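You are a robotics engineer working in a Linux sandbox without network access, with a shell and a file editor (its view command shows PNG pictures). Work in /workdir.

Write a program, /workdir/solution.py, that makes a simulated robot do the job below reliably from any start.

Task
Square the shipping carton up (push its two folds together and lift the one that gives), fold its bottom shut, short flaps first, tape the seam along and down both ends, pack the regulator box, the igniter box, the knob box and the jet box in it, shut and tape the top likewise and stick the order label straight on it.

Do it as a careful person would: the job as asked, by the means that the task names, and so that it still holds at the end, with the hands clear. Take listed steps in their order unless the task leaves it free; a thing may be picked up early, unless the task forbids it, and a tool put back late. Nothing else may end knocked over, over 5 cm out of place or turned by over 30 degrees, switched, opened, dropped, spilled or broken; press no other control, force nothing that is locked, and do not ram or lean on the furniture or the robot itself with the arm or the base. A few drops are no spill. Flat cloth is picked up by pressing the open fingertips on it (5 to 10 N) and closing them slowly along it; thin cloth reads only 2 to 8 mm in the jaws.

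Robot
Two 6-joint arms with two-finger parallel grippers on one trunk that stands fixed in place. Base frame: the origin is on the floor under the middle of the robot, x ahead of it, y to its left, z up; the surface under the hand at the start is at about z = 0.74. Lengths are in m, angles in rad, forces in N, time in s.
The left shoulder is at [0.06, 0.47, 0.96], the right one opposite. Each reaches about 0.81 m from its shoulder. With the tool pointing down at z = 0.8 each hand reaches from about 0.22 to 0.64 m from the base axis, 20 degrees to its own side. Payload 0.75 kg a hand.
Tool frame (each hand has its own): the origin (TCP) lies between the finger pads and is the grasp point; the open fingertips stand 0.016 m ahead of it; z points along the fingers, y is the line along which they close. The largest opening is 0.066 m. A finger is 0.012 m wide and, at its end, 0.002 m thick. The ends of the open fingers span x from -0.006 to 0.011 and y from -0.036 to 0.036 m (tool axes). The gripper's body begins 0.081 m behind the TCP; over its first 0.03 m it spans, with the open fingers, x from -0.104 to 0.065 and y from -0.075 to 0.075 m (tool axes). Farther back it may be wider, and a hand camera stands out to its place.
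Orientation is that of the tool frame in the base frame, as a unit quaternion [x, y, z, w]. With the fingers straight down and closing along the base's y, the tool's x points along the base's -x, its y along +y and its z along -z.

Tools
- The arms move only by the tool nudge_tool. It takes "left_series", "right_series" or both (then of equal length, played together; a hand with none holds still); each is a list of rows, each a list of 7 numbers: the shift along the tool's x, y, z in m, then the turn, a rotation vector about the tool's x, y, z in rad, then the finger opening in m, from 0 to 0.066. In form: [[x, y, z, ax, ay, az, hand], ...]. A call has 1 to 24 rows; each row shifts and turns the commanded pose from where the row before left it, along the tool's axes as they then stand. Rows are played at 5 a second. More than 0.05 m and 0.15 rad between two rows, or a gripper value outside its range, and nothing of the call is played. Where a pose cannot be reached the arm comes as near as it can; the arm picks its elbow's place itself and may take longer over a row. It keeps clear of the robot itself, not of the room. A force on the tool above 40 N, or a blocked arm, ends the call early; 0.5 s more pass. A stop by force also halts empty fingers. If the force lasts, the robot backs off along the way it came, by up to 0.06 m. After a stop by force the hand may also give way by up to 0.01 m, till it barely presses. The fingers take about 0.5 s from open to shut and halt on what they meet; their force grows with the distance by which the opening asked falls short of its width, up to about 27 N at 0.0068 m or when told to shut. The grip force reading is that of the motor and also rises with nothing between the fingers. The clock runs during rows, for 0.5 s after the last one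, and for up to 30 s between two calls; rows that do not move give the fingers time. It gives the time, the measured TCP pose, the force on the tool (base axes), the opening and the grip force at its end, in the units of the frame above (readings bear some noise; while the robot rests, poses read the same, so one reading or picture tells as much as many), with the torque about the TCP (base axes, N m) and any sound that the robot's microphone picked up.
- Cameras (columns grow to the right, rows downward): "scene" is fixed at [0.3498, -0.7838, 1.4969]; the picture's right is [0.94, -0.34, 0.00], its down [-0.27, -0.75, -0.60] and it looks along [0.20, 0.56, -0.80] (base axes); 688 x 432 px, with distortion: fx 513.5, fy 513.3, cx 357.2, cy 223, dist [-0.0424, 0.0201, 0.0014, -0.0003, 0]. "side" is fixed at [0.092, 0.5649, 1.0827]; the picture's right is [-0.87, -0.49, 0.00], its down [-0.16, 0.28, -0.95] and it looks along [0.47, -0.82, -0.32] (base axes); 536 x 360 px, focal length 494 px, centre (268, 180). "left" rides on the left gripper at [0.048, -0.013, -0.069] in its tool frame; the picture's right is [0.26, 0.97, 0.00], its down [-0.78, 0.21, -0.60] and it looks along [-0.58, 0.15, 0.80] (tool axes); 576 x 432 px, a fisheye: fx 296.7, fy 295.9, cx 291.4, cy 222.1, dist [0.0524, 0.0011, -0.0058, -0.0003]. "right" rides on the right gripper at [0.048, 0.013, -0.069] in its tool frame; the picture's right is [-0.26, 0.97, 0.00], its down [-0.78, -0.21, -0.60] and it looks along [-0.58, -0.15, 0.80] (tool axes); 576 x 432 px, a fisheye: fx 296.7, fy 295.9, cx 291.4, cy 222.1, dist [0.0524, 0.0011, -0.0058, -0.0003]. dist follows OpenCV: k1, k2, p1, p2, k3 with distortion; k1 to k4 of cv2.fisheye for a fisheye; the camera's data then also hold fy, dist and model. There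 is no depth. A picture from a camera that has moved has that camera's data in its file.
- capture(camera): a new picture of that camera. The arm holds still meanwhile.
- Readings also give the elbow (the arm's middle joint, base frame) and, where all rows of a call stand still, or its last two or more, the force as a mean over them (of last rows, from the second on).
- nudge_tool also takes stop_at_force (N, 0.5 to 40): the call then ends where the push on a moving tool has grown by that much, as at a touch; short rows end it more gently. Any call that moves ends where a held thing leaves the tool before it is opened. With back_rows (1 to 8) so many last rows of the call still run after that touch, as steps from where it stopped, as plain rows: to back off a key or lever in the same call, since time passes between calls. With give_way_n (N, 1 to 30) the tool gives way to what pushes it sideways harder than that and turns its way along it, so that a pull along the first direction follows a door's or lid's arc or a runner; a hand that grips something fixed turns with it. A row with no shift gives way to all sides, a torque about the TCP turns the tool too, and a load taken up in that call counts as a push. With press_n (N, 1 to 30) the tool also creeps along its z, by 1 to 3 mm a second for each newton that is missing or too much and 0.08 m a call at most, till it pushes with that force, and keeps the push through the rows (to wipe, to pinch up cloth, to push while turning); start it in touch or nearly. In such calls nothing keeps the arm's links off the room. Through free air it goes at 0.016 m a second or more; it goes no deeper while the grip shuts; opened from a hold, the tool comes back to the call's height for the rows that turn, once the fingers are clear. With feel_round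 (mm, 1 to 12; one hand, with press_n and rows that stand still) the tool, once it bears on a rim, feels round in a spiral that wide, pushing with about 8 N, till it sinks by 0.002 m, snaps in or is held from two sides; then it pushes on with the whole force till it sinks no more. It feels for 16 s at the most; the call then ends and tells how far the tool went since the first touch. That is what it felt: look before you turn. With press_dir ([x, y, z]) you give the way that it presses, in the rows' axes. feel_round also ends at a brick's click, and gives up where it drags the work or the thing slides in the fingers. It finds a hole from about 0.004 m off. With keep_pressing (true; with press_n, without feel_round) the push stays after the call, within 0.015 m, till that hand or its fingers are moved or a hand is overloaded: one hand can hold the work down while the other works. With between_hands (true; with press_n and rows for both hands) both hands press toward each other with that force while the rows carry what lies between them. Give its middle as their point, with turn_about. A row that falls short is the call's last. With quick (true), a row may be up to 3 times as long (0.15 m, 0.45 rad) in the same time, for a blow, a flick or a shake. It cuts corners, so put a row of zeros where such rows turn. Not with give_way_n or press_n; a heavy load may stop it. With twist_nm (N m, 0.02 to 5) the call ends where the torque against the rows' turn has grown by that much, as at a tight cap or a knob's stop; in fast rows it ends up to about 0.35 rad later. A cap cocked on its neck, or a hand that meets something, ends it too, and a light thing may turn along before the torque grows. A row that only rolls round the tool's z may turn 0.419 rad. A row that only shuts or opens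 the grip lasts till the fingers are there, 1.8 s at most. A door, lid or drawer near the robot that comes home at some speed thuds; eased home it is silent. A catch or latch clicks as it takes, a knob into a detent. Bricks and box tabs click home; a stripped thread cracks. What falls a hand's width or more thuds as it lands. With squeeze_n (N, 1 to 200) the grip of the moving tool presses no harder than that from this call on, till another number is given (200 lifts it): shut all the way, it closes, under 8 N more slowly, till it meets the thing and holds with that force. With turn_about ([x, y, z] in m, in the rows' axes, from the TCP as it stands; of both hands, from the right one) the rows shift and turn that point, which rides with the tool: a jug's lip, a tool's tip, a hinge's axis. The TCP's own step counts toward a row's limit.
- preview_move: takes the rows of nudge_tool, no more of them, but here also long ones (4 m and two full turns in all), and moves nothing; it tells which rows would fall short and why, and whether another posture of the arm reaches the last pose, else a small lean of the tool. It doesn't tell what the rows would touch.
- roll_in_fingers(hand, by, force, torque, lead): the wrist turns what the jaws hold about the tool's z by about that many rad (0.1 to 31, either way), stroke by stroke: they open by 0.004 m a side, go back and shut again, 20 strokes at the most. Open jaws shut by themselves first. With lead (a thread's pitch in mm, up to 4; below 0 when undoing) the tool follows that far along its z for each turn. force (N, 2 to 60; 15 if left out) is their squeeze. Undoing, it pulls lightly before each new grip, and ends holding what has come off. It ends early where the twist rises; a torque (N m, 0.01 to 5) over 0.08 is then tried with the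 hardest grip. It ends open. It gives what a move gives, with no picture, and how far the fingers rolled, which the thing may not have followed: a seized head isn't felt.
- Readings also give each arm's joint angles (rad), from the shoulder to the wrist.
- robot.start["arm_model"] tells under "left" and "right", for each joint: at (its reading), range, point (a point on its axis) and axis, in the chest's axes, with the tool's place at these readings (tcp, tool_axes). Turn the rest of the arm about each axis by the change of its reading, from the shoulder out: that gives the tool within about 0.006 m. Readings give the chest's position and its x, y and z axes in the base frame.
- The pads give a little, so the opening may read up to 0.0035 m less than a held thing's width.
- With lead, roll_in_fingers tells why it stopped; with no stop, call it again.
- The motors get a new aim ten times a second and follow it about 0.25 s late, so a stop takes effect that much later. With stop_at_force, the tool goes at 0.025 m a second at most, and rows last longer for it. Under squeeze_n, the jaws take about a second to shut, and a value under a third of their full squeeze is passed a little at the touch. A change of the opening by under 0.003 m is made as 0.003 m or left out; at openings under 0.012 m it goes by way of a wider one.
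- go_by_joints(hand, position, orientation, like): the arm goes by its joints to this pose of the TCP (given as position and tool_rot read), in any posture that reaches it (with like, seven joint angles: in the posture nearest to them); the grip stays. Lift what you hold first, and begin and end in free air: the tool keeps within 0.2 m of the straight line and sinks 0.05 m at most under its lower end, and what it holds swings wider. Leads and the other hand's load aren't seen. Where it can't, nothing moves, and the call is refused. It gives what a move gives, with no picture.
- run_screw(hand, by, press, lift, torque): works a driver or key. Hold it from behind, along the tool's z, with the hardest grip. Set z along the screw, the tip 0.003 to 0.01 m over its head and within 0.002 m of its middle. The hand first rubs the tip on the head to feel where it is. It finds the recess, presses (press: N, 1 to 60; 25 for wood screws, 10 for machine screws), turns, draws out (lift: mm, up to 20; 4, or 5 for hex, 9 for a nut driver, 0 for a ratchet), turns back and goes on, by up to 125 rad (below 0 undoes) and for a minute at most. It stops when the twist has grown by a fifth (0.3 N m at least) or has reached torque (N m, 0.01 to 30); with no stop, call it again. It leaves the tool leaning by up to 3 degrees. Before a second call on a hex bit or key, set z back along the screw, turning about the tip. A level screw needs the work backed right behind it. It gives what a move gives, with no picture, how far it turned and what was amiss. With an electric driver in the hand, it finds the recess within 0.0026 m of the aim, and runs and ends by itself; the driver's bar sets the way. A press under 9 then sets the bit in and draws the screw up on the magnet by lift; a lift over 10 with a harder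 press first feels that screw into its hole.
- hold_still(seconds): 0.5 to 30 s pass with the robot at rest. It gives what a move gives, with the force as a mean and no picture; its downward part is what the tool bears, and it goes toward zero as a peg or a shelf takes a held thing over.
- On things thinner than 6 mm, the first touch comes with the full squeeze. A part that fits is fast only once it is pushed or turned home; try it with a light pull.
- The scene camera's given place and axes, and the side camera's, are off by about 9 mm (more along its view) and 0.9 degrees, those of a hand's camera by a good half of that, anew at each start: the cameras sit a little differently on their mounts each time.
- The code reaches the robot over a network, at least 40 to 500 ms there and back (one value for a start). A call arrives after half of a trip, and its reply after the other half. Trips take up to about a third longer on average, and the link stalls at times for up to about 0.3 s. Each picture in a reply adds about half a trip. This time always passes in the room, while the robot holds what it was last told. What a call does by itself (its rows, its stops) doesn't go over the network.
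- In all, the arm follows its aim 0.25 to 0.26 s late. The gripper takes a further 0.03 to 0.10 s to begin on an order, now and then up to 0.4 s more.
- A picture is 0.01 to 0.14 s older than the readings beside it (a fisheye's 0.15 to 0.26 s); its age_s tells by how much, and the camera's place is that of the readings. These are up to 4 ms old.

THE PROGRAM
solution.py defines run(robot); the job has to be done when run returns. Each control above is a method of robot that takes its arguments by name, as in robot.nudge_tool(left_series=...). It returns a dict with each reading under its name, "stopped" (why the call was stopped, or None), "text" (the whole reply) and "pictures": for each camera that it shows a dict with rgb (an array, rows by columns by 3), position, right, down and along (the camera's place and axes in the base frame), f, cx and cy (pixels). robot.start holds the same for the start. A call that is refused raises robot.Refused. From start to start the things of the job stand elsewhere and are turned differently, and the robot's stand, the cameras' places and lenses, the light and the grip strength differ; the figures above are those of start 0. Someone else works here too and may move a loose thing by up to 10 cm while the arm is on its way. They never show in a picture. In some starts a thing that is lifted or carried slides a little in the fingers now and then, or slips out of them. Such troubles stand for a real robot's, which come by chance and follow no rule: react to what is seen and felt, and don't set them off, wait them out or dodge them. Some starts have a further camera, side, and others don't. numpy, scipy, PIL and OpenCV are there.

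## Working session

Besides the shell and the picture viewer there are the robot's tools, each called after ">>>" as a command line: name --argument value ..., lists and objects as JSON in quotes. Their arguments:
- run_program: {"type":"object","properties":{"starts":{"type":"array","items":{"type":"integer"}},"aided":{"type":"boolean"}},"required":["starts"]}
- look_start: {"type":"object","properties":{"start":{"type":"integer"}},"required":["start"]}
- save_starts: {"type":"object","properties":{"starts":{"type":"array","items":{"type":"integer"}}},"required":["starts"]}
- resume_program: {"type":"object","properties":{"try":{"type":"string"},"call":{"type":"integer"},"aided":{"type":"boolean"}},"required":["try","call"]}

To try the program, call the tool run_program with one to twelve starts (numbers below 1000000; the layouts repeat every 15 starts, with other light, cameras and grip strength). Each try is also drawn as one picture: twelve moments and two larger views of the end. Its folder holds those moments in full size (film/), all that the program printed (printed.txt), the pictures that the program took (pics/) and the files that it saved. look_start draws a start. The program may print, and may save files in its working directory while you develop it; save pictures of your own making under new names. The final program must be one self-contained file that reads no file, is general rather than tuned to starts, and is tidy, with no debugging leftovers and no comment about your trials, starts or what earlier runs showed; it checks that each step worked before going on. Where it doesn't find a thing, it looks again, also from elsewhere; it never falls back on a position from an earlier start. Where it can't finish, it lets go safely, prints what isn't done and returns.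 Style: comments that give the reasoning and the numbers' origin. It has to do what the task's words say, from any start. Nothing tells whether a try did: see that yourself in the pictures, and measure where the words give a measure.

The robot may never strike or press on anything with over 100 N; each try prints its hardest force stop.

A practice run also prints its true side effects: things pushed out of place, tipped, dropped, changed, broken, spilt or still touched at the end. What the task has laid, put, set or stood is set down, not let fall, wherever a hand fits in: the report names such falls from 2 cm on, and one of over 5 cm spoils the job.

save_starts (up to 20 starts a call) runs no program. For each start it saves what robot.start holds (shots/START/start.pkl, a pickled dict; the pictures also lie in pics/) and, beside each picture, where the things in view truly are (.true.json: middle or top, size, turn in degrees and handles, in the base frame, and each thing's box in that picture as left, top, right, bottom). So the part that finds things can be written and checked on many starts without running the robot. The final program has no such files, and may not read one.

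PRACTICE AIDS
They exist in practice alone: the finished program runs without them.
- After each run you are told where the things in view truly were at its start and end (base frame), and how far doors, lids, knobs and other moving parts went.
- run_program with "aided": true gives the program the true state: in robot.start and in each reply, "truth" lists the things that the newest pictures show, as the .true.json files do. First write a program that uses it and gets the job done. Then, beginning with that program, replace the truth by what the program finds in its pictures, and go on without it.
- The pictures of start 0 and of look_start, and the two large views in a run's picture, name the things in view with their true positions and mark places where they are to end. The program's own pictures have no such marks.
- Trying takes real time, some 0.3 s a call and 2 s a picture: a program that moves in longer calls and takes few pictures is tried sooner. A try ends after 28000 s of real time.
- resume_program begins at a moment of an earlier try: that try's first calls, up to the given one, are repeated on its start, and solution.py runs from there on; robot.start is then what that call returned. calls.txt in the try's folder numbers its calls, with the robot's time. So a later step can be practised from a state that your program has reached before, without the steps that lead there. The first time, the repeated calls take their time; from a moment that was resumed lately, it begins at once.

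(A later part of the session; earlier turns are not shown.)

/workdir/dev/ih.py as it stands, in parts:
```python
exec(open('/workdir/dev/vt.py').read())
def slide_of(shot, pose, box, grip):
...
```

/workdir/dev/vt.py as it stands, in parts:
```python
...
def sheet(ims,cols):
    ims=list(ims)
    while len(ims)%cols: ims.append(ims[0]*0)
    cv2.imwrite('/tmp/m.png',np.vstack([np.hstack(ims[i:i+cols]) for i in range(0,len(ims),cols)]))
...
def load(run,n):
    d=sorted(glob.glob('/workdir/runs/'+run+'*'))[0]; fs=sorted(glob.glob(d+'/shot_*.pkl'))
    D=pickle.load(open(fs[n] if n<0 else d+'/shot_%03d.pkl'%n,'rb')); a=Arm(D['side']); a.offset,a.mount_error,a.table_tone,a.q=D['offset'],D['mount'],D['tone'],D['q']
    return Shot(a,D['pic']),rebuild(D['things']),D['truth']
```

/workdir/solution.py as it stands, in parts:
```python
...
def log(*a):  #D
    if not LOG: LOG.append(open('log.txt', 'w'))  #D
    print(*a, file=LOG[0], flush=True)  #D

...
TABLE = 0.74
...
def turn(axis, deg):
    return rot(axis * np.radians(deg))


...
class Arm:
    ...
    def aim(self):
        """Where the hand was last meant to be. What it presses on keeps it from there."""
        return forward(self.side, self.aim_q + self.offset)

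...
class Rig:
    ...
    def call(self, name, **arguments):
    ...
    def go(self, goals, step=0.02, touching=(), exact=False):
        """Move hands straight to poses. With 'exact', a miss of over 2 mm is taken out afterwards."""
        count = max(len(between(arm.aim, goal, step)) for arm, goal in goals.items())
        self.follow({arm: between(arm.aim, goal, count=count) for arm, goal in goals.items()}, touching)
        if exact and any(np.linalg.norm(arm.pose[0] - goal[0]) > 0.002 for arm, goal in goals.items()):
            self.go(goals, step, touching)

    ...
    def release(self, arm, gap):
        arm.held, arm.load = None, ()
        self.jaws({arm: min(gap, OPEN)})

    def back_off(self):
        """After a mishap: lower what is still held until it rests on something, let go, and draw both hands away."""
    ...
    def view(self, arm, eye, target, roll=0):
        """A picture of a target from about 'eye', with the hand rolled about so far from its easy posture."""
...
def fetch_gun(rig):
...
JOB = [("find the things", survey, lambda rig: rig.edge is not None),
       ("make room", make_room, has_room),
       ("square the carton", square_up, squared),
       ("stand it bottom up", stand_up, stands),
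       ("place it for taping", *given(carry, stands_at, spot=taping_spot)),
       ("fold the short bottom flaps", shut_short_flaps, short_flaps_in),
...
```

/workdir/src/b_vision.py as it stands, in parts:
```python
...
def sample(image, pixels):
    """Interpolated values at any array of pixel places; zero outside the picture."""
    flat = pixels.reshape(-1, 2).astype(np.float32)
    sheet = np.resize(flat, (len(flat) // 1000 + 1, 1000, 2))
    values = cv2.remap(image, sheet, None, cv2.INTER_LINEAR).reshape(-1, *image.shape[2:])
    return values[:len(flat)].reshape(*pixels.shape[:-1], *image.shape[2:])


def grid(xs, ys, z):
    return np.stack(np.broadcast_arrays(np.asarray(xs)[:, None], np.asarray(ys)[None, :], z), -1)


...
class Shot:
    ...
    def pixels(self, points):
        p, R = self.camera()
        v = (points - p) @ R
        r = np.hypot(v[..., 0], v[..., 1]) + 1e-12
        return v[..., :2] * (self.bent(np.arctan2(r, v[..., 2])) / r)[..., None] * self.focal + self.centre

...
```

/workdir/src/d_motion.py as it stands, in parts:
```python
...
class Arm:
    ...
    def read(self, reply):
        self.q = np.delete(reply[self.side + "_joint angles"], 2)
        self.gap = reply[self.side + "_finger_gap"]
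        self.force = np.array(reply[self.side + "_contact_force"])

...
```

```bash
cd /workdir; cat src/f_erect.py
```

```text
# ------------------------------------------------------ erecting the carton
# The joints give by about 1 mm for each newton, so a hand presses by aiming beyond what it touches.

PIVOT = np.array([0.405, -0.12, 0])   # where the carton is stood up and turned: clear of the feeder
COURSE = 142                          # the seam's heading at which both arms reach all round


def stop_pose(place, lean, tilt, gap):
    """The left hand as a stop behind the left fold. Its lower fingertip stands on the table,
    the upper one keeps the fold from riding up. 'lean' brings the wrist toward the robot."""
    u = heading(place[2])
    R = frame((left_of(u) * sin(lean) - Z * cos(lean)) * cos(tilt) + u * sin(tilt), -u)
    return tipped(level(place, TABLE - 0.003) - u * (HALF_LONG + 0.004) - left_of(u) * 0.02, R, gap + 0.002, -u)


def lifter_pose(place, angle, squeeze):
    """The right fingertips against the right fold, which swings up about the end of the lower wall.
    Past the top they move down that wall, or they would slide over the fold."""
    u, drop = heading(place[2]), np.interp(angle, (70, 108), (0, 0.045))
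    fold = level(place, TABLE - 0.004) + u * HALF_LONG + (u * cos(angle) + Z * sin(angle)) * 2 * HALF_SHORT
    return tipped(fold - u * squeeze - left_of(u) * 0.02 - Z * drop, frame(-Z * cos(5) - u * sin(5), -u))


def opened(place):
    """The tube after squaring at a place. The stop has shoved its lower wall out by 3 cm."""
    return lying_tube(place + heading(place[2]) * 0.03, 90)


def raising_ways(tube):
    """Ways to take the lying tube by its upper near flap and swing it onto its far end, as options for choose()."""
    u, angle = tube.axes[:, 0], tube.pose[3]
    v, w, origin = left_of(u), u * cos(angle) + Z * sin(angle), tube.centre + Z * 0.002
    middle, grip = origin + w * 0.084, origin + w * 0.168 - v * 0.118
    corners = np.array([origin + v * 0.136, origin - v * 0.136, origin + v * 0.136 + w * 0.168]) - middle
    for pitch, yaw in product((22, 32), (25, 35, 15, 45, 55)):
        R, poses = frame(v * cos(yaw) - u * sin(yaw), Z, u), []
        for tip in range(0, 91, 10):
            M = turn(-u, tip)
            centre = level(middle + (PIVOT - middle) * tip / 90, TABLE - (corners @ M[2]).min() + 0.03 * sin(2 * tip))
            poses.append((centre + M @ (grip - middle) + Z * 0.002 * cos(2 * tip), turn(-u, max(pitch, tip)) @ R))
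        poses = [offset(poses[0], Z * 0.08, 0.05), offset(poses[0], back=0.05)] + poses
        # With its wrist much nearer to the shoulder, the arm would meet itself.
        if np.linalg.norm(offset(poses[1], back=HAND)[0] - SHOULDER["right"]) > 0.15:
            yield pitch / 50 + abs(yaw - 25) / 100, poses, poses


def squaring_lean(rig, place):
    """The left hand's lean for squaring the carton at a place, or None if the hands cannot work there."""
    others = np.concatenate([rig.fixed[1:], rig.things["label"].solid(), rig.things["tape gun"].solid()])
    rim = np.pad(flat_carton(place).rim()[..., ::4, :].reshape(-1, 3), ((0, 0), (0, 1)))
    lift = [lifter_pose(place, 2, -0.015)] + [lifter_pose(place, a, 0) for a in (30, 60, 90, 108)]
    for lean in (0, -12, 12):
        stop = [stop_pose(place, lean, 30, OPEN), stop_pose(place, lean, 52, 0)]
        balls = np.vstack([hand_balls(stop[0], OPEN), hand_balls(stop[1], 0), hand_balls(lift[0], 0), rim])
        if (place[0] > rig.front + 0.06 and clearance(balls, others) > 0.008
                and rig.left.reaches(through([offset(stop[0], Z * 0.06)] + stop, 0.05, 0.15)) and rig.right.postures(lift)
                and all(any(rig.right.postures(through(way, 0.03, 0.15)) for _, way, _ in raising_ways(opened(place + miss)))
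                        for miss in heading(place[2]) * [[0], [0.016], [-0.016]])):
            return lean
    return None


def squaring_place(rig):
    """Where the carton lies, if it can be squared there; else the nearest place that leaves room for a miss."""
    now = rig.things["carton"].pose
    places = np.array(list(product(np.arange(0.37, 0.5, 0.015), np.arange(-0.25, 0, 0.015), (now[2], -72, -78, -84, -90))))
    misses = np.vstack([np.zeros(3), np.diag([0.012, 0.012, 3]), -np.diag([0.012, 0.012, 3])])
    if squaring_lean(rig, now) is not None:
        return now
    for place in sorted(places, key=lambda p: np.linalg.norm((p - now) * [1, 1, 0.003])):
        if all(squaring_lean(rig, place + miss) is not None for miss in misses):
            return place
    raise Trouble("there is no room to square the carton")


def sliding_ways(place, goal, spot):
    """Ways to press the open fingertips on a spot of the flat carton and take it to a goal."""
    M = turn(Z, goal[2] - place[2])
    point, target = (level(pose, TABLE) + turn(Z, pose[2]) @ spot for pose in (place, goal))
    target += (target - point) * 0.005 / max(np.linalg.norm(target - point), 0.005)   # Friction holds the hand back.
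    for lean, course in product((0, 15, 30, 45), range(0, 360, 30)):
        start = tipped(point, frame(heading(course) * sin(lean) - Z * cos(lean), heading(course + 90)))
        end = tipped(target, M @ start[1])
        poses = [offset(start, Z * 0.05), start, end, offset(end, Z * 0.05)]
        yield lean / 30, poses, poses


def slide(rig, carton, goal):
    """Slide the flat carton toward a goal. Turning it takes both hands, so where the left one
    cannot yet reach, the right one only brings it nearer."""
    place, (left, right) = carton.pose, rig.arms
    ways = {arm: [way for way in sliding_ways(place, goal, spot) if arm.reaches(through(way[1], 0.05))]
            for arm, spot in ((left, (-0.075, -0.085, -0.004)), (right, (0.2, 0, 0.002)))}
    if not all(ways.values()):
        nearer = level(goal) + (heading(goal[2]) - heading(place[2])) * HALF_SHORT + Y * 0.025
        goal = np.append(nearer[:2], place[2])
        ways = {right: sliding_ways(place, goal, (HALF_SHORT, 0, -0.002))}
    ways = {arm: rig.approach(arm, options, OPEN) for arm, options in ways.items()}
    for leg, step in ((1, 0.008), (2, 0.005), (3, 0.008)):
        rig.go({arm: way[leg] for arm, way in ways.items()}, step, touching=ways)
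    carton.pose = goal.copy()


def square_up(rig):
    """Push the folds together and lift the right one, which gives, well past the square: card springs back."""
    left, right = rig.arms
    carton = rig.things["carton"]
    for _ in range(4):
        sight(rig, right, carton)
        lean = squaring_lean(rig, carton.pose)
        log("squaring at", carton.pose, lean)  #D
        if lean is not None:
            break
        slide(rig, carton, squaring_place(rig))
    else:
        raise Trouble("the carton cannot be slid within reach")
    place, u = carton.pose, carton.axes[:, 0]
    starts = {left: offset(stop_pose(place, lean, 30, OPEN), -u * 0.016), right: lifter_pose(place, 2, -0.015)}
    for arm, gap in ((left, OPEN), (right, 0)):
        rig.approach(arm, [(0, [offset(starts[arm], Z * 0.06), starts[arm]], None)], gap)
    rig.go({arm: offset(pose, Z * 0.014) for arm, pose in starts.items()}, exact=True)
    rig.go(starts, 0.004, touching=rig.arms)
    rig.go({left: stop_pose(place, lean, 30, OPEN), right: lifter_pose(place, 2, 0)}, 0.004, touching=rig.arms)
    rig.go({right: lifter_pose(place, 2, 0.026)}, 0.004, touching=[right])
    # The arc starts from where the fold has really come to. The fingers lift it by friction,
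    # with 22 N at first; once it has begun to give, a light push does.
    slack = u * ((right.pose[0] - lifter_pose(place, 2, 0)[0]) @ u)
    log("slack", slack @ u)  #D

    def swing(angles, squeeze):
        rig.follow({right: [offset(lifter_pose(place, a, squeeze(a)), slack) for a in angles]}, [right])
        rig.state(angles[-1])  #D

    for push in (0.035, 0.05, 0.06):
        swing(range(3, 25), lambda a: np.interp(a, (3, 5, 12, 24), (0.026, push, push, 0.012)))
        # If the carton has risen whole, still folded, it holds the hand 7 mm farther off the arc.
        log("lag", round((right.pose[0] - right.aim[0]) @ u * 1000, 1))  #D
        if (right.pose[0] - right.aim[0]) @ u < 0.016:
            break
        swing(range(24, 1, -2), lambda a: 0.016)
    else:
        raise Trouble("the fold does not give")
    for gap, tilt in zip(np.linspace(0.055, 0, 6), np.linspace(33, 52, 6)):   # The stop makes way for the rising wall.
        left.grip = gap
        rig.go({left: stop_pose(place, lean, tilt, gap)}, 0.003, touching=[left])
    swing(range(26, 109, 2), lambda a: 0.008)
    # The folds set the more, the longer they are held. The fingertips then leave steeply, or they would drag the carton along.
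    rig.call("hold_still", seconds=12)
    rig.shift({right: u * 0.07 + Z * 0.06}, step=0.004, touching=[right])
    rig.state("back")  #D
    rig.shift({right: u * 0.05 + Z * 0.05, left: Z * 0.1 - u * 0.08})
    rig.things["carton"] = opened(place)


def squared(rig):
    """Whether the tube stays open far enough for a hand to take its upper flap."""
    place = rig.things["carton"].pose
    carton, _ = examine(rig, *[lying_tube(place, angle) for angle in (90, 74, 58, 42, 3)])
    if carton.pose[3] < 20:
        rig.things["carton"] = flat_carton(carton.pose[:3])
    return carton.pose[3] >= 20


def stand_up(rig):
    """Stand the tube on its far end. Its bottom flaps, which lay toward the robot, then point up."""
    arm, carton = rig.right, rig.things["carton"]
    poses = rig.approach(arm, raising_ways(carton), 0.05)
    rig.go({arm: poses[1]}, exact=True)
    rig.go({arm: poses[2]}, 0.01, exact=True)
    rig.jaws({arm: 0.015})
    arm.grip, arm.held = 0, carton
    rig.follow({arm: through(poses[2:], 0.012, 0.05)}, [arm])
    rig.state()  #D
    rig.release(arm, 0.03)
    rig.go({arm: offset(arm.aim, back=0.07)})
    rig.things["carton"] = Carton(False, PIVOT, carton.pose[2] + 180)


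def stands(rig):
    carton = rig.things["carton"]
    if isinstance(carton, Carton):
        guesses = [carton, carton.altered(3, 75), carton.altered(3, 60), lying_tube(carton.pose[:3] - [0, 0, 180], 90)]
    else:
        guesses = [carton, Carton(False, PIVOT, carton.pose[2] + 180)]
    return isinstance(examine(rig, *guesses)[0], Carton)


def taping_spot(rig):
    """The right shoulder bears the tape gun only up to 0.62 m out. From here both ends of the seam need 0.58."""
    return np.array([0.39, -0.085, 0])


def packing_spot(rig):
    """As far to the left as the feeder allows, for the sake of the left arm's reach."""
    for y in np.arange(-0.035, -0.1, -0.004):
        rim = Carton(False, (0.39, y), COURSE).rim().reshape(-1, 3)
        if clearance(np.pad(rim, ((0, 0), (0, 1))), rig.things["label"].solid()) > 0.012:
            break
    return np.array([0.39, y, 0])


def carry(rig, spot):
    """Take the carton by its near long flap and bring it to a spot. If it has to be turned, it is lifted for that."""
    arm, carton, goal, options = rig.right, rig.things["carton"], spot(rig), []
    stages = [(goal, COURSE, 0.002), (goal, COURSE, -0.002)]
    if abs(wrap(COURSE - carton.pose[2])) > 20:
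        stages[:1] = (carton.pose, carton.pose[2], 0.015), (PIVOT, COURSE, 0.015), (goal, COURSE, 0.015)
    rise = Z * cos(carton.pose[6]) + carton.v * sin(carton.pose[6])
    for lean, side in product((0, 15, 30, 45), (1, -1)):
        grip = (carton.at(0, -0.087, -0.002) + rise * 0.061,
                frame(carton.t * sin(lean) - rise * cos(lean), carton.v * side - rise * (rise @ carton.v) * side))
        poses = [offset(grip, Z * 0.02, 0.06), grip]
        for centre, course, up in stages:
            M = turn(Z, course - carton.pose[2])
            poses.append((level(centre, up) + M @ (grip[0] - level(carton.pose)), M @ grip[1]))
        options.append((lean / 100, poses, poses))
    poses = rig.approach(arm, options, 0.05)
    rig.go({arm: poses[1]}, 0.01, exact=True)
    rig.grasp(arm, carton, 0.001, 0.006)
    rig.follow({arm: through(poses[1:-1], 0.01, 0.06)})
    rig.go({arm: poses[-1]}, 0.005, touching=[arm])
    rig.release(arm, 0.04)
    rig.go({arm: offset(arm.aim, Z * 0.02, 0.06)})
    carton.pose[:3] = *goal[:2], COURSE


def stands_at(rig, spot):
    carton = rig.things["carton"]
    carton, _ = examine(rig, carton, carton.altered(3, carton.pose[3] - 10))
    return np.linalg.norm(level(carton.pose) - spot(rig)) < 0.018 and abs(wrap(carton.pose[2] - COURSE)) < 6


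def turn_over(rig):
    """Clamp two opposite upright edges in the open jaws and roll the carton over about that diagonal."""
    carton = rig.things["carton"]
    corner, inward = carton.t * 0.124 + carton.v * 0.089, -unit(carton.t + carton.v)
    start, middle, end = level(carton.pose, 0.835), np.array([0.41, -0.06, 0.965]), level(PIVOT, 0.832)
    swing = 138 - carton.pose[2]   # At this heading both wrists can roll a half turn.
    # Middle of the grip, swing, roll, the hands' pitch and how far they stand off; they press 11 mm beyond the edges.
    keys = [(start + Z * 0.1, 0, 0, 25, 0.06), (start, 0, 0, 25, 0.03), (start, 0, 0, 25, -0.011),
            (start + Z * 0.02, 0, 0, 25, -0.011), (middle, swing, 0, 0, -0.011), (middle, swing, 90, 0, -0.011),
            (middle, swing, 180, 0, -0.011), (end + Z * 0.04, swing, 180, -25, -0.011), (end, swing, 180, -25, -0.011),
            (end, swing, 180, -25, 0.03), (end + Z * 0.09, swing, 180, -25, 0.07)]
    counts = 5, 8, 5, 10, 15, 15, 12, 8, 4, 4

    def pose(arm, centre, swing, roll, pitch, off):
        M, n = turn(Z, swing) @ turn(unit(corner), -roll), inward * arm.sign
        R = M @ frame(n * cos(pitch) - Z * sin(pitch), left_of(n), -Z)
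        # A square edge sinks half the opening deep between the fingers.
        return tipped(centre + M @ (corner * arm.sign + n * (OPEN / 2 - off)), R)

    legs = {arm: [[pose(arm, *[x + (y - x) * s for x, y in zip(a, b)]) for s in np.linspace(0, 1, count + 1)]
                  for a, b, count in zip(keys, keys[1:], counts)] for arm in rig.arms}
    for arm in rig.arms:
        rig.approach(arm, [(0, sum(legs[arm], []), None)], OPEN)
    rig.go({arm: legs[arm][0][-1] for arm in rig.arms}, exact=True)
    for i in range(1, len(counts)):
        rig.follow({arm: legs[arm][i][1:] for arm in rig.arms}, rig.arms if i < 9 else ())
        rig.state(i)  #D
    rig.things["carton"] = Carton(True, end, bearing(turn(unit(corner), 180) @ carton.t) + swing)


def is_upright(rig):
    carton = rig.things["carton"]
    other = Carton(not carton.upright, carton.pose, carton.pose[2], 90, [90 * carton.upright] * 4)
    return examine(rig, carton, other)[0].upright
```

```bash
cd /workdir; for d in runs/10?_* runs/09[0-9]_* runs/08[0-9]_*; do [ -f $d/log.txt ] && awk -v d=$d '/^STEP/{s=$2} /^jaws/{t=prev} /^MISHAP/ && /left the tool/{print d, "| step", s, "| grip", substr(t,1,30), "| lost", substr(l,1,30)} /left the tool/ && /miss/{l=$0} /miss/{prev=$0}' $d/log.txt; done | sed 's/  */ /g;s/runs.//' | cut -c1-130 | tail -24
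```

```text
100_start6 | step 11 | grip 796 l [0.333 0.178 0.763] miss | lost 800 l [0.308 0.182 0.814] miss
102_start6 | step 11 | grip 796 l [0.334 0.18 0.765] miss | lost 802 l [0.304 0.181 0.815] miss
103_start15 | step 6 | grip 581 r [ 0.589 -0.722 0.767] m | lost 607 r [ 0.472 -0.418 1.141] m
103_start18 | step 11 | grip 823 l [0.395 0.252 0.764] miss | lost 828 l [0.405 0.271 0.807] miss
103_start22 | step 1 | grip 111 l [0.331 0.144 0.773] miss | lost 116 l [0.335 0.142 0.857] miss
103_start22 | step 16 | grip 1690 r [ 0.472 -0.502 0.764] | lost 1697 r [ 0.446 -0.516 0.872] 
103_start25 | step 6 | grip 495 r [ 0.426 -0.528 0.766] m | lost 625 r [ 0.425 -0.525 0.804] m
098_start6 | step 1 | grip 118 l [0.344 0.096 0.764] miss | lost 122 l [0.346 0.096 0.856] miss
```

```bash
cd /workdir; cat dev/vt.py | head -50; cat dev/ss.py; python3 - <<'E'
import json,glob
for f in sorted(glob.glob('shots/0/pics/*scene*.true.json'))[:1]:
    for t in json.load(open(f)):
        if 'gun' in t['name']: print(t)
E
```

```text
"""offline helpers"""
import sys,json,os,glob
for f in sorted(glob.glob('/workdir/src/[a-y]_*.py')): exec(compile(open(f).read(),f,'exec'))
def log(*a):
    if VERB: print(*a)
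VERB=False
def shot(arm,q,pic): arm.q=np.array(q); return Shot(arm,pic)
def draw(s,things,sc=0.48):
    im=np.clip(s.rgb[...,::-1],0,255).astype(np.uint8).copy()
    for t in things:
        i,px,nr=s.outline(t)
        if len(i)<8: continue
        off,cl=s.edges(t,px,nr,3)
        for a,g in zip(px,(cl>0.2)&(np.abs(off)<2)): cv2.circle(im,tuple(a.round().astype(int)),1,(0,255,0) if g else (255,0,255),-1)
    return cv2.resize(im,None,fx=sc,fy=sc,interpolation=cv2.INTER_AREA)
def sheet(ims,cols):
    ims=list(ims)
    while len(ims)%cols: ims.append(ims[0]*0)
    cv2.imwrite('/tmp/m.png',np.vstack([np.hstack(ims[i:i+cols]) for i in range(0,len(ims),cols)]))
def true_pose(T,t):
    k={'label':'order label','tape gun':'red tape gun'}.get(t.name,t.name); v=T[k]; yaw=v['yaw']+(90 if 'box' in k or 'label' in k else 0)
    return np.array([*v['centre'][:2],yaw])
def err(T,t):
    e=t.pose[:3]-true_pose(T,t); e[2]=wrap(e[2],90 if t.name=='knob box' else 180); return (e*[1000,1000,1]).round(1)
class Replay:
    """gives a run's stored shots in turn"""
    def __init__(s,run):
        s.files=sorted(glob.glob(f'/workdir/runs/{run}/shot_*.pkl')); s.things={}; s.left,s.right=s.arms=Arm('left'),Arm('right'); s.T={}; s.shots=[]
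    def rest(s,*a): pass
    def view(s,arm,*a):
        d=pickle.load(open(s.files.pop(0),'rb')); s.T.update(d['truth']); s.shots.append(shot(arm,d['q'],d['pic'])); return s.shots[-1]
def load(run,n):
    d=sorted(glob.glob('/workdir/runs/'+run+'*'))[0]; fs=sorted(glob.glob(d+'/shot_*.pkl'))
    D=pickle.load(open(fs[n] if n<0 else d+'/shot_%03d.pkl'%n,'rb')); a=Arm(D['side']); a.offset,a.mount_error,a.table_tone,a.q=D['offset'],D['mount'],D['tone'],D['q']
    return Shot(a,D['pic']),rebuild(D['things']),D['truth']
"""ss.py RUN scale cols n n n : montage of stored shots"""
import sys,glob,pickle,cv2,numpy as np
d=glob.glob('/workdir/runs/'+sys.argv[1]+'*')[0]; sc=float(sys.argv[2]); cols=int(sys.argv[3]); fs=sorted(glob.glob(d+'/shot_*.pkl'))
ims=[cv2.resize(pickle.load(open(fs[int(n)] if int(n)<0 else d+'/shot_%03d.pkl'%int(n),'rb'))['pic']['rgb'][...,::-1].astype(np.uint8),None,fx=sc,fy=sc,interpolation=cv2.INTER_AREA) for n in sys.argv[4:]]
while len(ims)%cols: ims.append(ims[0]*0)
cv2.imwrite('/tmp/m.png',np.vstack([np.hstack(ims[i:i+cols]) for i in range(0,len(ims),cols)]))Traceback (most recent call last):
  File "<stdin>", line 4, in <module>
TypeError: string indices must be integers, not 'str'
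```

```bash
cd /workdir; RUN=103_start25 dev/lg "" 170 | awk '/^stroke/{f=1} f{print; n++} n>17{exit}'; echo; RUN=103_start22 dev/lg "" 170 | grep -B6 -A8 -m1 "^1697"; python3 dev/ss.py 103_start15 1.0 2 46 47
```

```text
stroke rip | rip rip, rip, rip rip, rip rip, rip, rip rip | | snap, rip | 0.114 0.0001
596 l [0.442 -0.034 1.014] miss [0 0 2] [0 0 0] F [-2 1 -4] g 0.0
travel left [-0.1 -0.5 1.7 0 1.3 0] [0 0 0] 0.041
600 l [0.368 0.504 1.192] miss [1 3 -6] [-1 1 0] F [4 0 4] g 0.0
603 r [0.185 0.018 1.178] miss [-4 5 -9] [-1 -1 -1] F [1 1 -7] g 21.7
 ~ 608 short burner tube [0 -60 0] 1
608 r [0.438 -0.527 1.169] miss [8 -7 -9] [3 1 0] F [-5 4 -9] g 21.7
621 r [0.435 -0.518 0.906] miss [5 2 -5] [1 0 0] F [1 0 -1] g 21.7
625 r [0.425 -0.525 0.804] miss [-1 1 13] [0 3 2] F [1 0 2] g 0.0 stopped in row 20 (right hand): the held thing left the tool; the commanded pose is now th
stopped in row 20 (right hand): the held thing left the tool; the commanded pose is now the measured one [array([-0.25, 0.23, 2.36, 1.12, 0.15, 1.76])]
MISHAP stopped in row 20 (right hand): the held thing left the tool; the commanded pose is now the measured one
jaws [('l', 20.0)]
jaws [('r', 20.0)]
630 l [0.368 0.505 1.196] miss [2 0 -4] [0 1 0] F [-3 0 -7] g 20.0
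632 l [0.337 0.503 1.249] miss [-2 1 2] [0 0 0] F [0 -2 -4] g 20.0
633 l [0.337 0.503 1.249] miss [0 0 1] [0 0 0] F [0 -1 -4] g 20.0
634 r [0.424 -0.526 0.812] miss [-1 0 -2] [0 1 0] F [1 0 -3] g 20.0
636 r [0.401 -0.529 0.866] miss [-1 0 -1] [0 0 0] F [6 -1 -3] g 20.0

shot 120 right [-0.16 0.08 2.26 0.74 0.29 1.99]
 locate tape gun [0.93 136] [0.509 -0.479 10.572] moved [1.128 -0.664 -0.055]
1688 r [0.472 -0.504 0.815] miss [-1 -2 -1] [0 0 0] F [0 0 1] g 49.7
1690 r [0.472 -0.5 0.766] miss [0 2 1] [0 0 0] F [-4 1 3] g 49.7
1690 r [0.472 -0.502 0.764] miss [0 0 0] [0 0 0] F [-4 2 2] g 49.7
jaws [('r', 21.9)]
1697 r [0.446 -0.516 0.872] miss [12 2 -30] [6 -12 -5] F [1 1 1] g 0.0 stopped in row 20 (right hand): the held thing left the tool; the commanded pose is now th
stopped in row 20 (right hand): the held thing left the tool; the commanded pose is now the measured one [array([-0.12, 0.23, 1.92, -0.04, 0.93, 2.51])]
MISHAP stopped in row 20 (right hand): the held thing left the tool; the commanded pose is now the measured one
jaws [('l', 65.9)]
jaws [('r', 20.0)]
 ~ 1701 ftf 89>68; btf 89>71
1701 l [0.376 -0.071 0.881] miss [1 0 10] [-1 0 0] F [0 -1 -1] g 65.9
 ~ 1703 ftf 68>53; btf 71>53
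1703 l [0.353 -0.051 0.922] miss [1 1 -9] [1 0 0] F [4 -8 -1] g 65.9Traceback (most recent call last):
  File "/workdir/dev/lg", line 9, in <module>
    if re.search(sys.argv[1] if len(sys.argv)>1 else '.',l): print(l[:int(sys.argv[2]) if len(sys.argv)>2 else 200])
                                                             ~~~~~^^^^^^^^^^^^^^^^^^^^^^^^^^^^^^^^^^^^^^^^^^^^^^^^^^
BrokenPipeError: [Errno 32] Broken pipe
```

View /tmp/m.png

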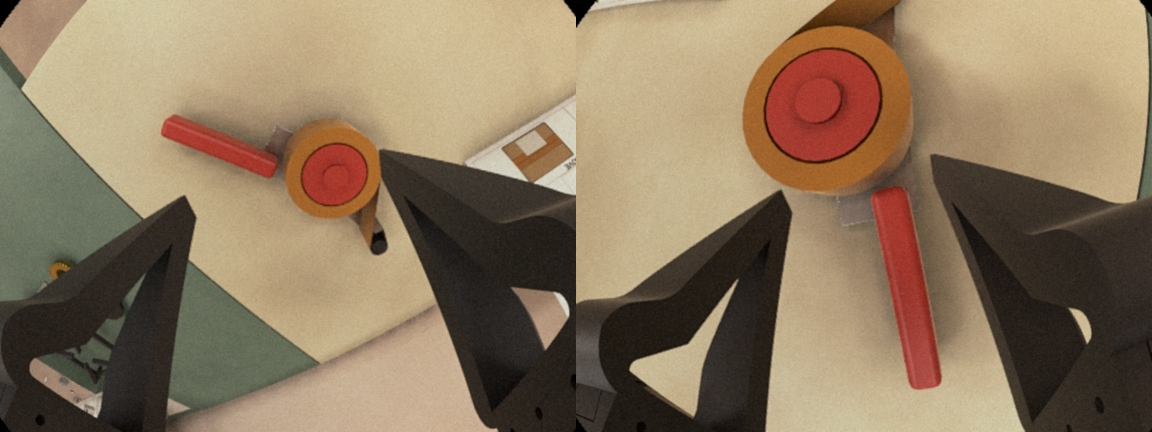

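```bash
cd /workdir; cat > dev/drop1.py <<'E'
def droptest(rig):
    arm, gun = rig.right, rig.things["tape gun"]
    fetch_gun(rig)
    # lean it over to the hub side and let it go
    R = turn(rig.things["carton"].t, LEAN) @ arm.aim[1]
    rig.go({arm: (arm.aim[0] - Z*0.04, R)})
    rig.release(arm, 0.06)
    rig.call("hold_still", seconds=2)
    rig.back_off()
    for eye in ((0.42, -0.52, 1.15), (0.5, -0.6, 1.06)):
        rig.view(arm, np.array(eye), np.array([0.47, -0.52, TABLE]))
        log("GUN", rig.now.get("red tape gun"))
    g = np.array(rig.truth["red tape gun"]["centre"])
    rig.view(arm, g + [-0.06, 0, 0.22], g)
LEAN = 25
JOB[6] = ("drop", droptest, lambda rig: True)
E
dev/cfg "('103',5)" 6 dev/all.py dev/drop1.py; grep -n "^def run\|^JOB\[6\]" solution.py
```

```text
1694:def run_tape(rig, grip):
2170:def run(robot):
2231:JOB[6] = ("drop", droptest, lambda rig: True)
```

>>> resume_program --try "103_start15" --call 240 --aided true

```text
start 15: the program ran to its end; ended at 613 s after 38 calls; force stops 0; side effects: none; picture: runs/104_start15/film.png
truly, at the start (base frame, m): shipping carton middle [0.57, -0.259, 0.742], turned -93.0 degrees; regulator box middle [0.443, 0.027, 0.759], turned 161.0 degrees; shipping carton inside top [0.526, -0.256, 0.828], turned -93.0 degrees; igniter box middle [0.352, 0.095, 0.755], turned -6.0 degrees; knob box middle [0.566, -0.071, 0.759], turned -98.0 degrees; jet box middle [0.452, 0.194, 0.753], turned 140.0 degrees; order label middle [0.542, 0.068, 0.815], turned -92.0 degrees; shipping carton front bottom flap middle [0.476, -0.254, 0.742], turned to 0.0 degrees (shut 90.0, open 0.0); shipping carton left bottom flap middle [0.482, -0.219, 0.749], turned to 0.0 degrees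 (shut 90.0, open 0.0); shipping carton back bottom flap middle [0.467, -0.423, 0.752], turned to 0.0 degrees (shut 90.0, open 0.0); shipping carton right bottom flap middle [0.469, -0.459, 0.745], turned to -0.0 degrees (shut 90.0, open 0.0); shipping carton left wall middle [0.572, -0.224, 0.749], turned to 2.0 degrees (shut 90.0, open 0.0); shipping carton back wall middle [0.561, -0.428, 0.752], turned to 178.0 degrees (shut 90.0, open 0.0); shipping carton right wall middle [0.559, -0.464, 0.745], turned to 2.0 degrees (shut 90.0, open 0.0); shipping carton left top flap middle [0.662, -0.229, 0.749], turned to 0.0 degrees (shut 90.0, open 0.0); shipping carton front top flap middle [0.664, -0.264, 0.742], turned to 0.0 degrees (shut 90.0, open 0.0)
truly, at the end (base frame, m): shipping carton middle [0.356, -0.162, 0.876], turned -38.0 degrees; regulator box middle [0.536, 0.197, 0.759], turned 150.0 degrees; shipping carton inside top [0.409, -0.094, 0.921], turned -38.0 degrees; igniter box middle [0.356, 0.18, 0.755], turned -180.0 degrees; knob box middle [0.628, 0.187, 0.759], turned -150.0 degrees; jet box middle [0.452, 0.194, 0.753], turned 140.0 degrees; order label middle [0.542, 0.068, 0.815], turned -92.0 degrees; shipping carton front bottom flap middle [0.355, -0.163, 0.97], turned to -1.4 degrees (shut 90.0, open 0.0); red tape gun middle [0.495, -0.494, 0.767], turned -130.0 degrees; rack post middle [0.539, 0.393, 0.806], turned -90.0 degrees
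truly, parts that move: shipping carton front bottom flap turns from 90 (shut) to 0 (open) degrees: 0 at the start, -1.9 to 2.3 on the way, -1.4 at the end; shipping carton left bottom flap turns from 90 (shut) to 0 (open) degrees: 0 at the start, 0 to 155 on the way, 84.9 at the end; shipping carton back bottom flap turns from 90 (shut) to 0 (open) degrees: 0 at the start, -2.1 to 4.6 on the way, -0.5 at the end; shipping carton right bottom flap turns from 90 (shut) to 0 (open) degrees: -0 at the start, -0 to 165.2 on the way, 90.3 at the end; shipping carton left wall turns from 90 (shut) to 0 (open) degrees: 2 at the start, 2 to 135 on the way, 87.7 at the end; shipping carton back wall turns from 90 (shut) to 0 (open) degrees: 178 at the start, 45 to 178 on the way, 92.3 at the end; shipping carton right wall turns from 90 (shut) to 0 (open) degrees: 2 at the start, 2 to 135 on the way, 87.7 at the end; shipping carton left top flap turns from 90 (shut) to 0 (open) degrees: 0 at the start, 0 to 0 on the way, -0 at the end
```

```bash
cd /workdir; dev/lg "GUN" 400; python3 dev/ss.py 104_start15 0.8 3 -3 -2 -1
```

```text
GUN {'name': 'red tape gun', 'centre': [0.495, -0.494, 0.767], 'size': [0.307, 0.125, 0.058], 'yaw': -130.0, 'tilt': 176, 'foot_top_z': [0.727, 0.808], 'handles': [[0.568, -0.434, 0.761]]}
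GUN {'name': 'red tape gun', 'centre': [0.495, -0.494, 0.767], 'size': [0.307, 0.125, 0.058], 'yaw': -130.0, 'tilt': 176, 'foot_top_z': [0.727, 0.808], 'handles': [[0.568, -0.434, 0.761]]}
```

View /tmp/m.png

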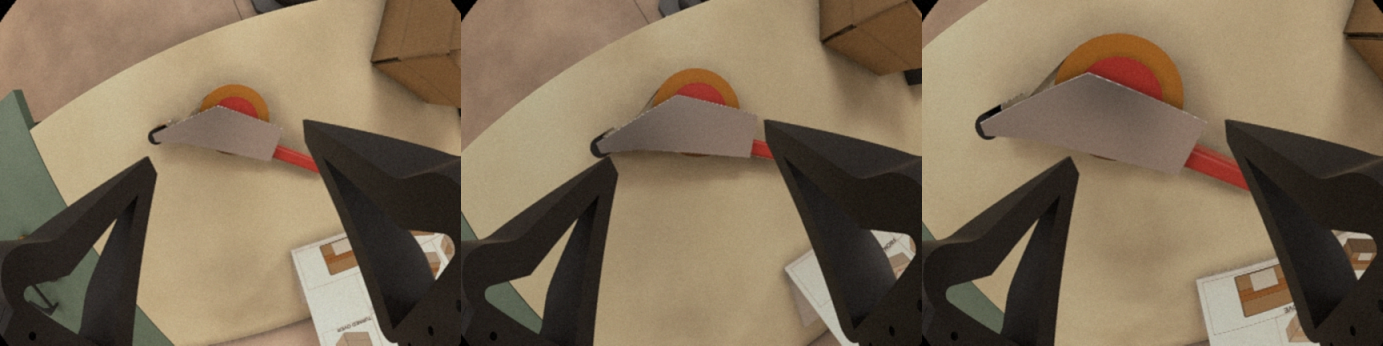

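```bash
cd /workdir; cat > /tmp/b.py <<'E'
exec(open('/workdir/dev/vt.py').read())
ims=[]
for n,z in ((-1,0.792),(-3,0.792)):
    s,th,T=load('104',n)
    xs=np.arange(-0.17,0.17,0.0005); ys=np.arange(0.08,-0.08,-0.0005)
    P=grid(xs,ys,0).swapaxes(0,1)@turn(Z,-130).T+[0.495,-0.494,z]
    im=np.clip(sample(s.rgb,s.pixels(P))[...,::-1],0,255).astype(np.uint8).copy()
    for x in np.arange(-0.16,0.17,0.02):
        c=int((x+0.17)/0.0005); cv2.line(im,(c,0),(c,319),(255,255,0) if abs(x)>1e-6 else (255,0,0),1)
    for y in np.arange(-0.06,0.08,0.02):
        c=int((0.08-y)/0.0005); cv2.line(im,(0,c),(679,c),(255,255,0) if abs(y)>1e-6 else (255,0,0),1)
    ims.append(im)
sheet(ims,2)
E
python3 /tmp/b.py
```

```text
(no output)
```

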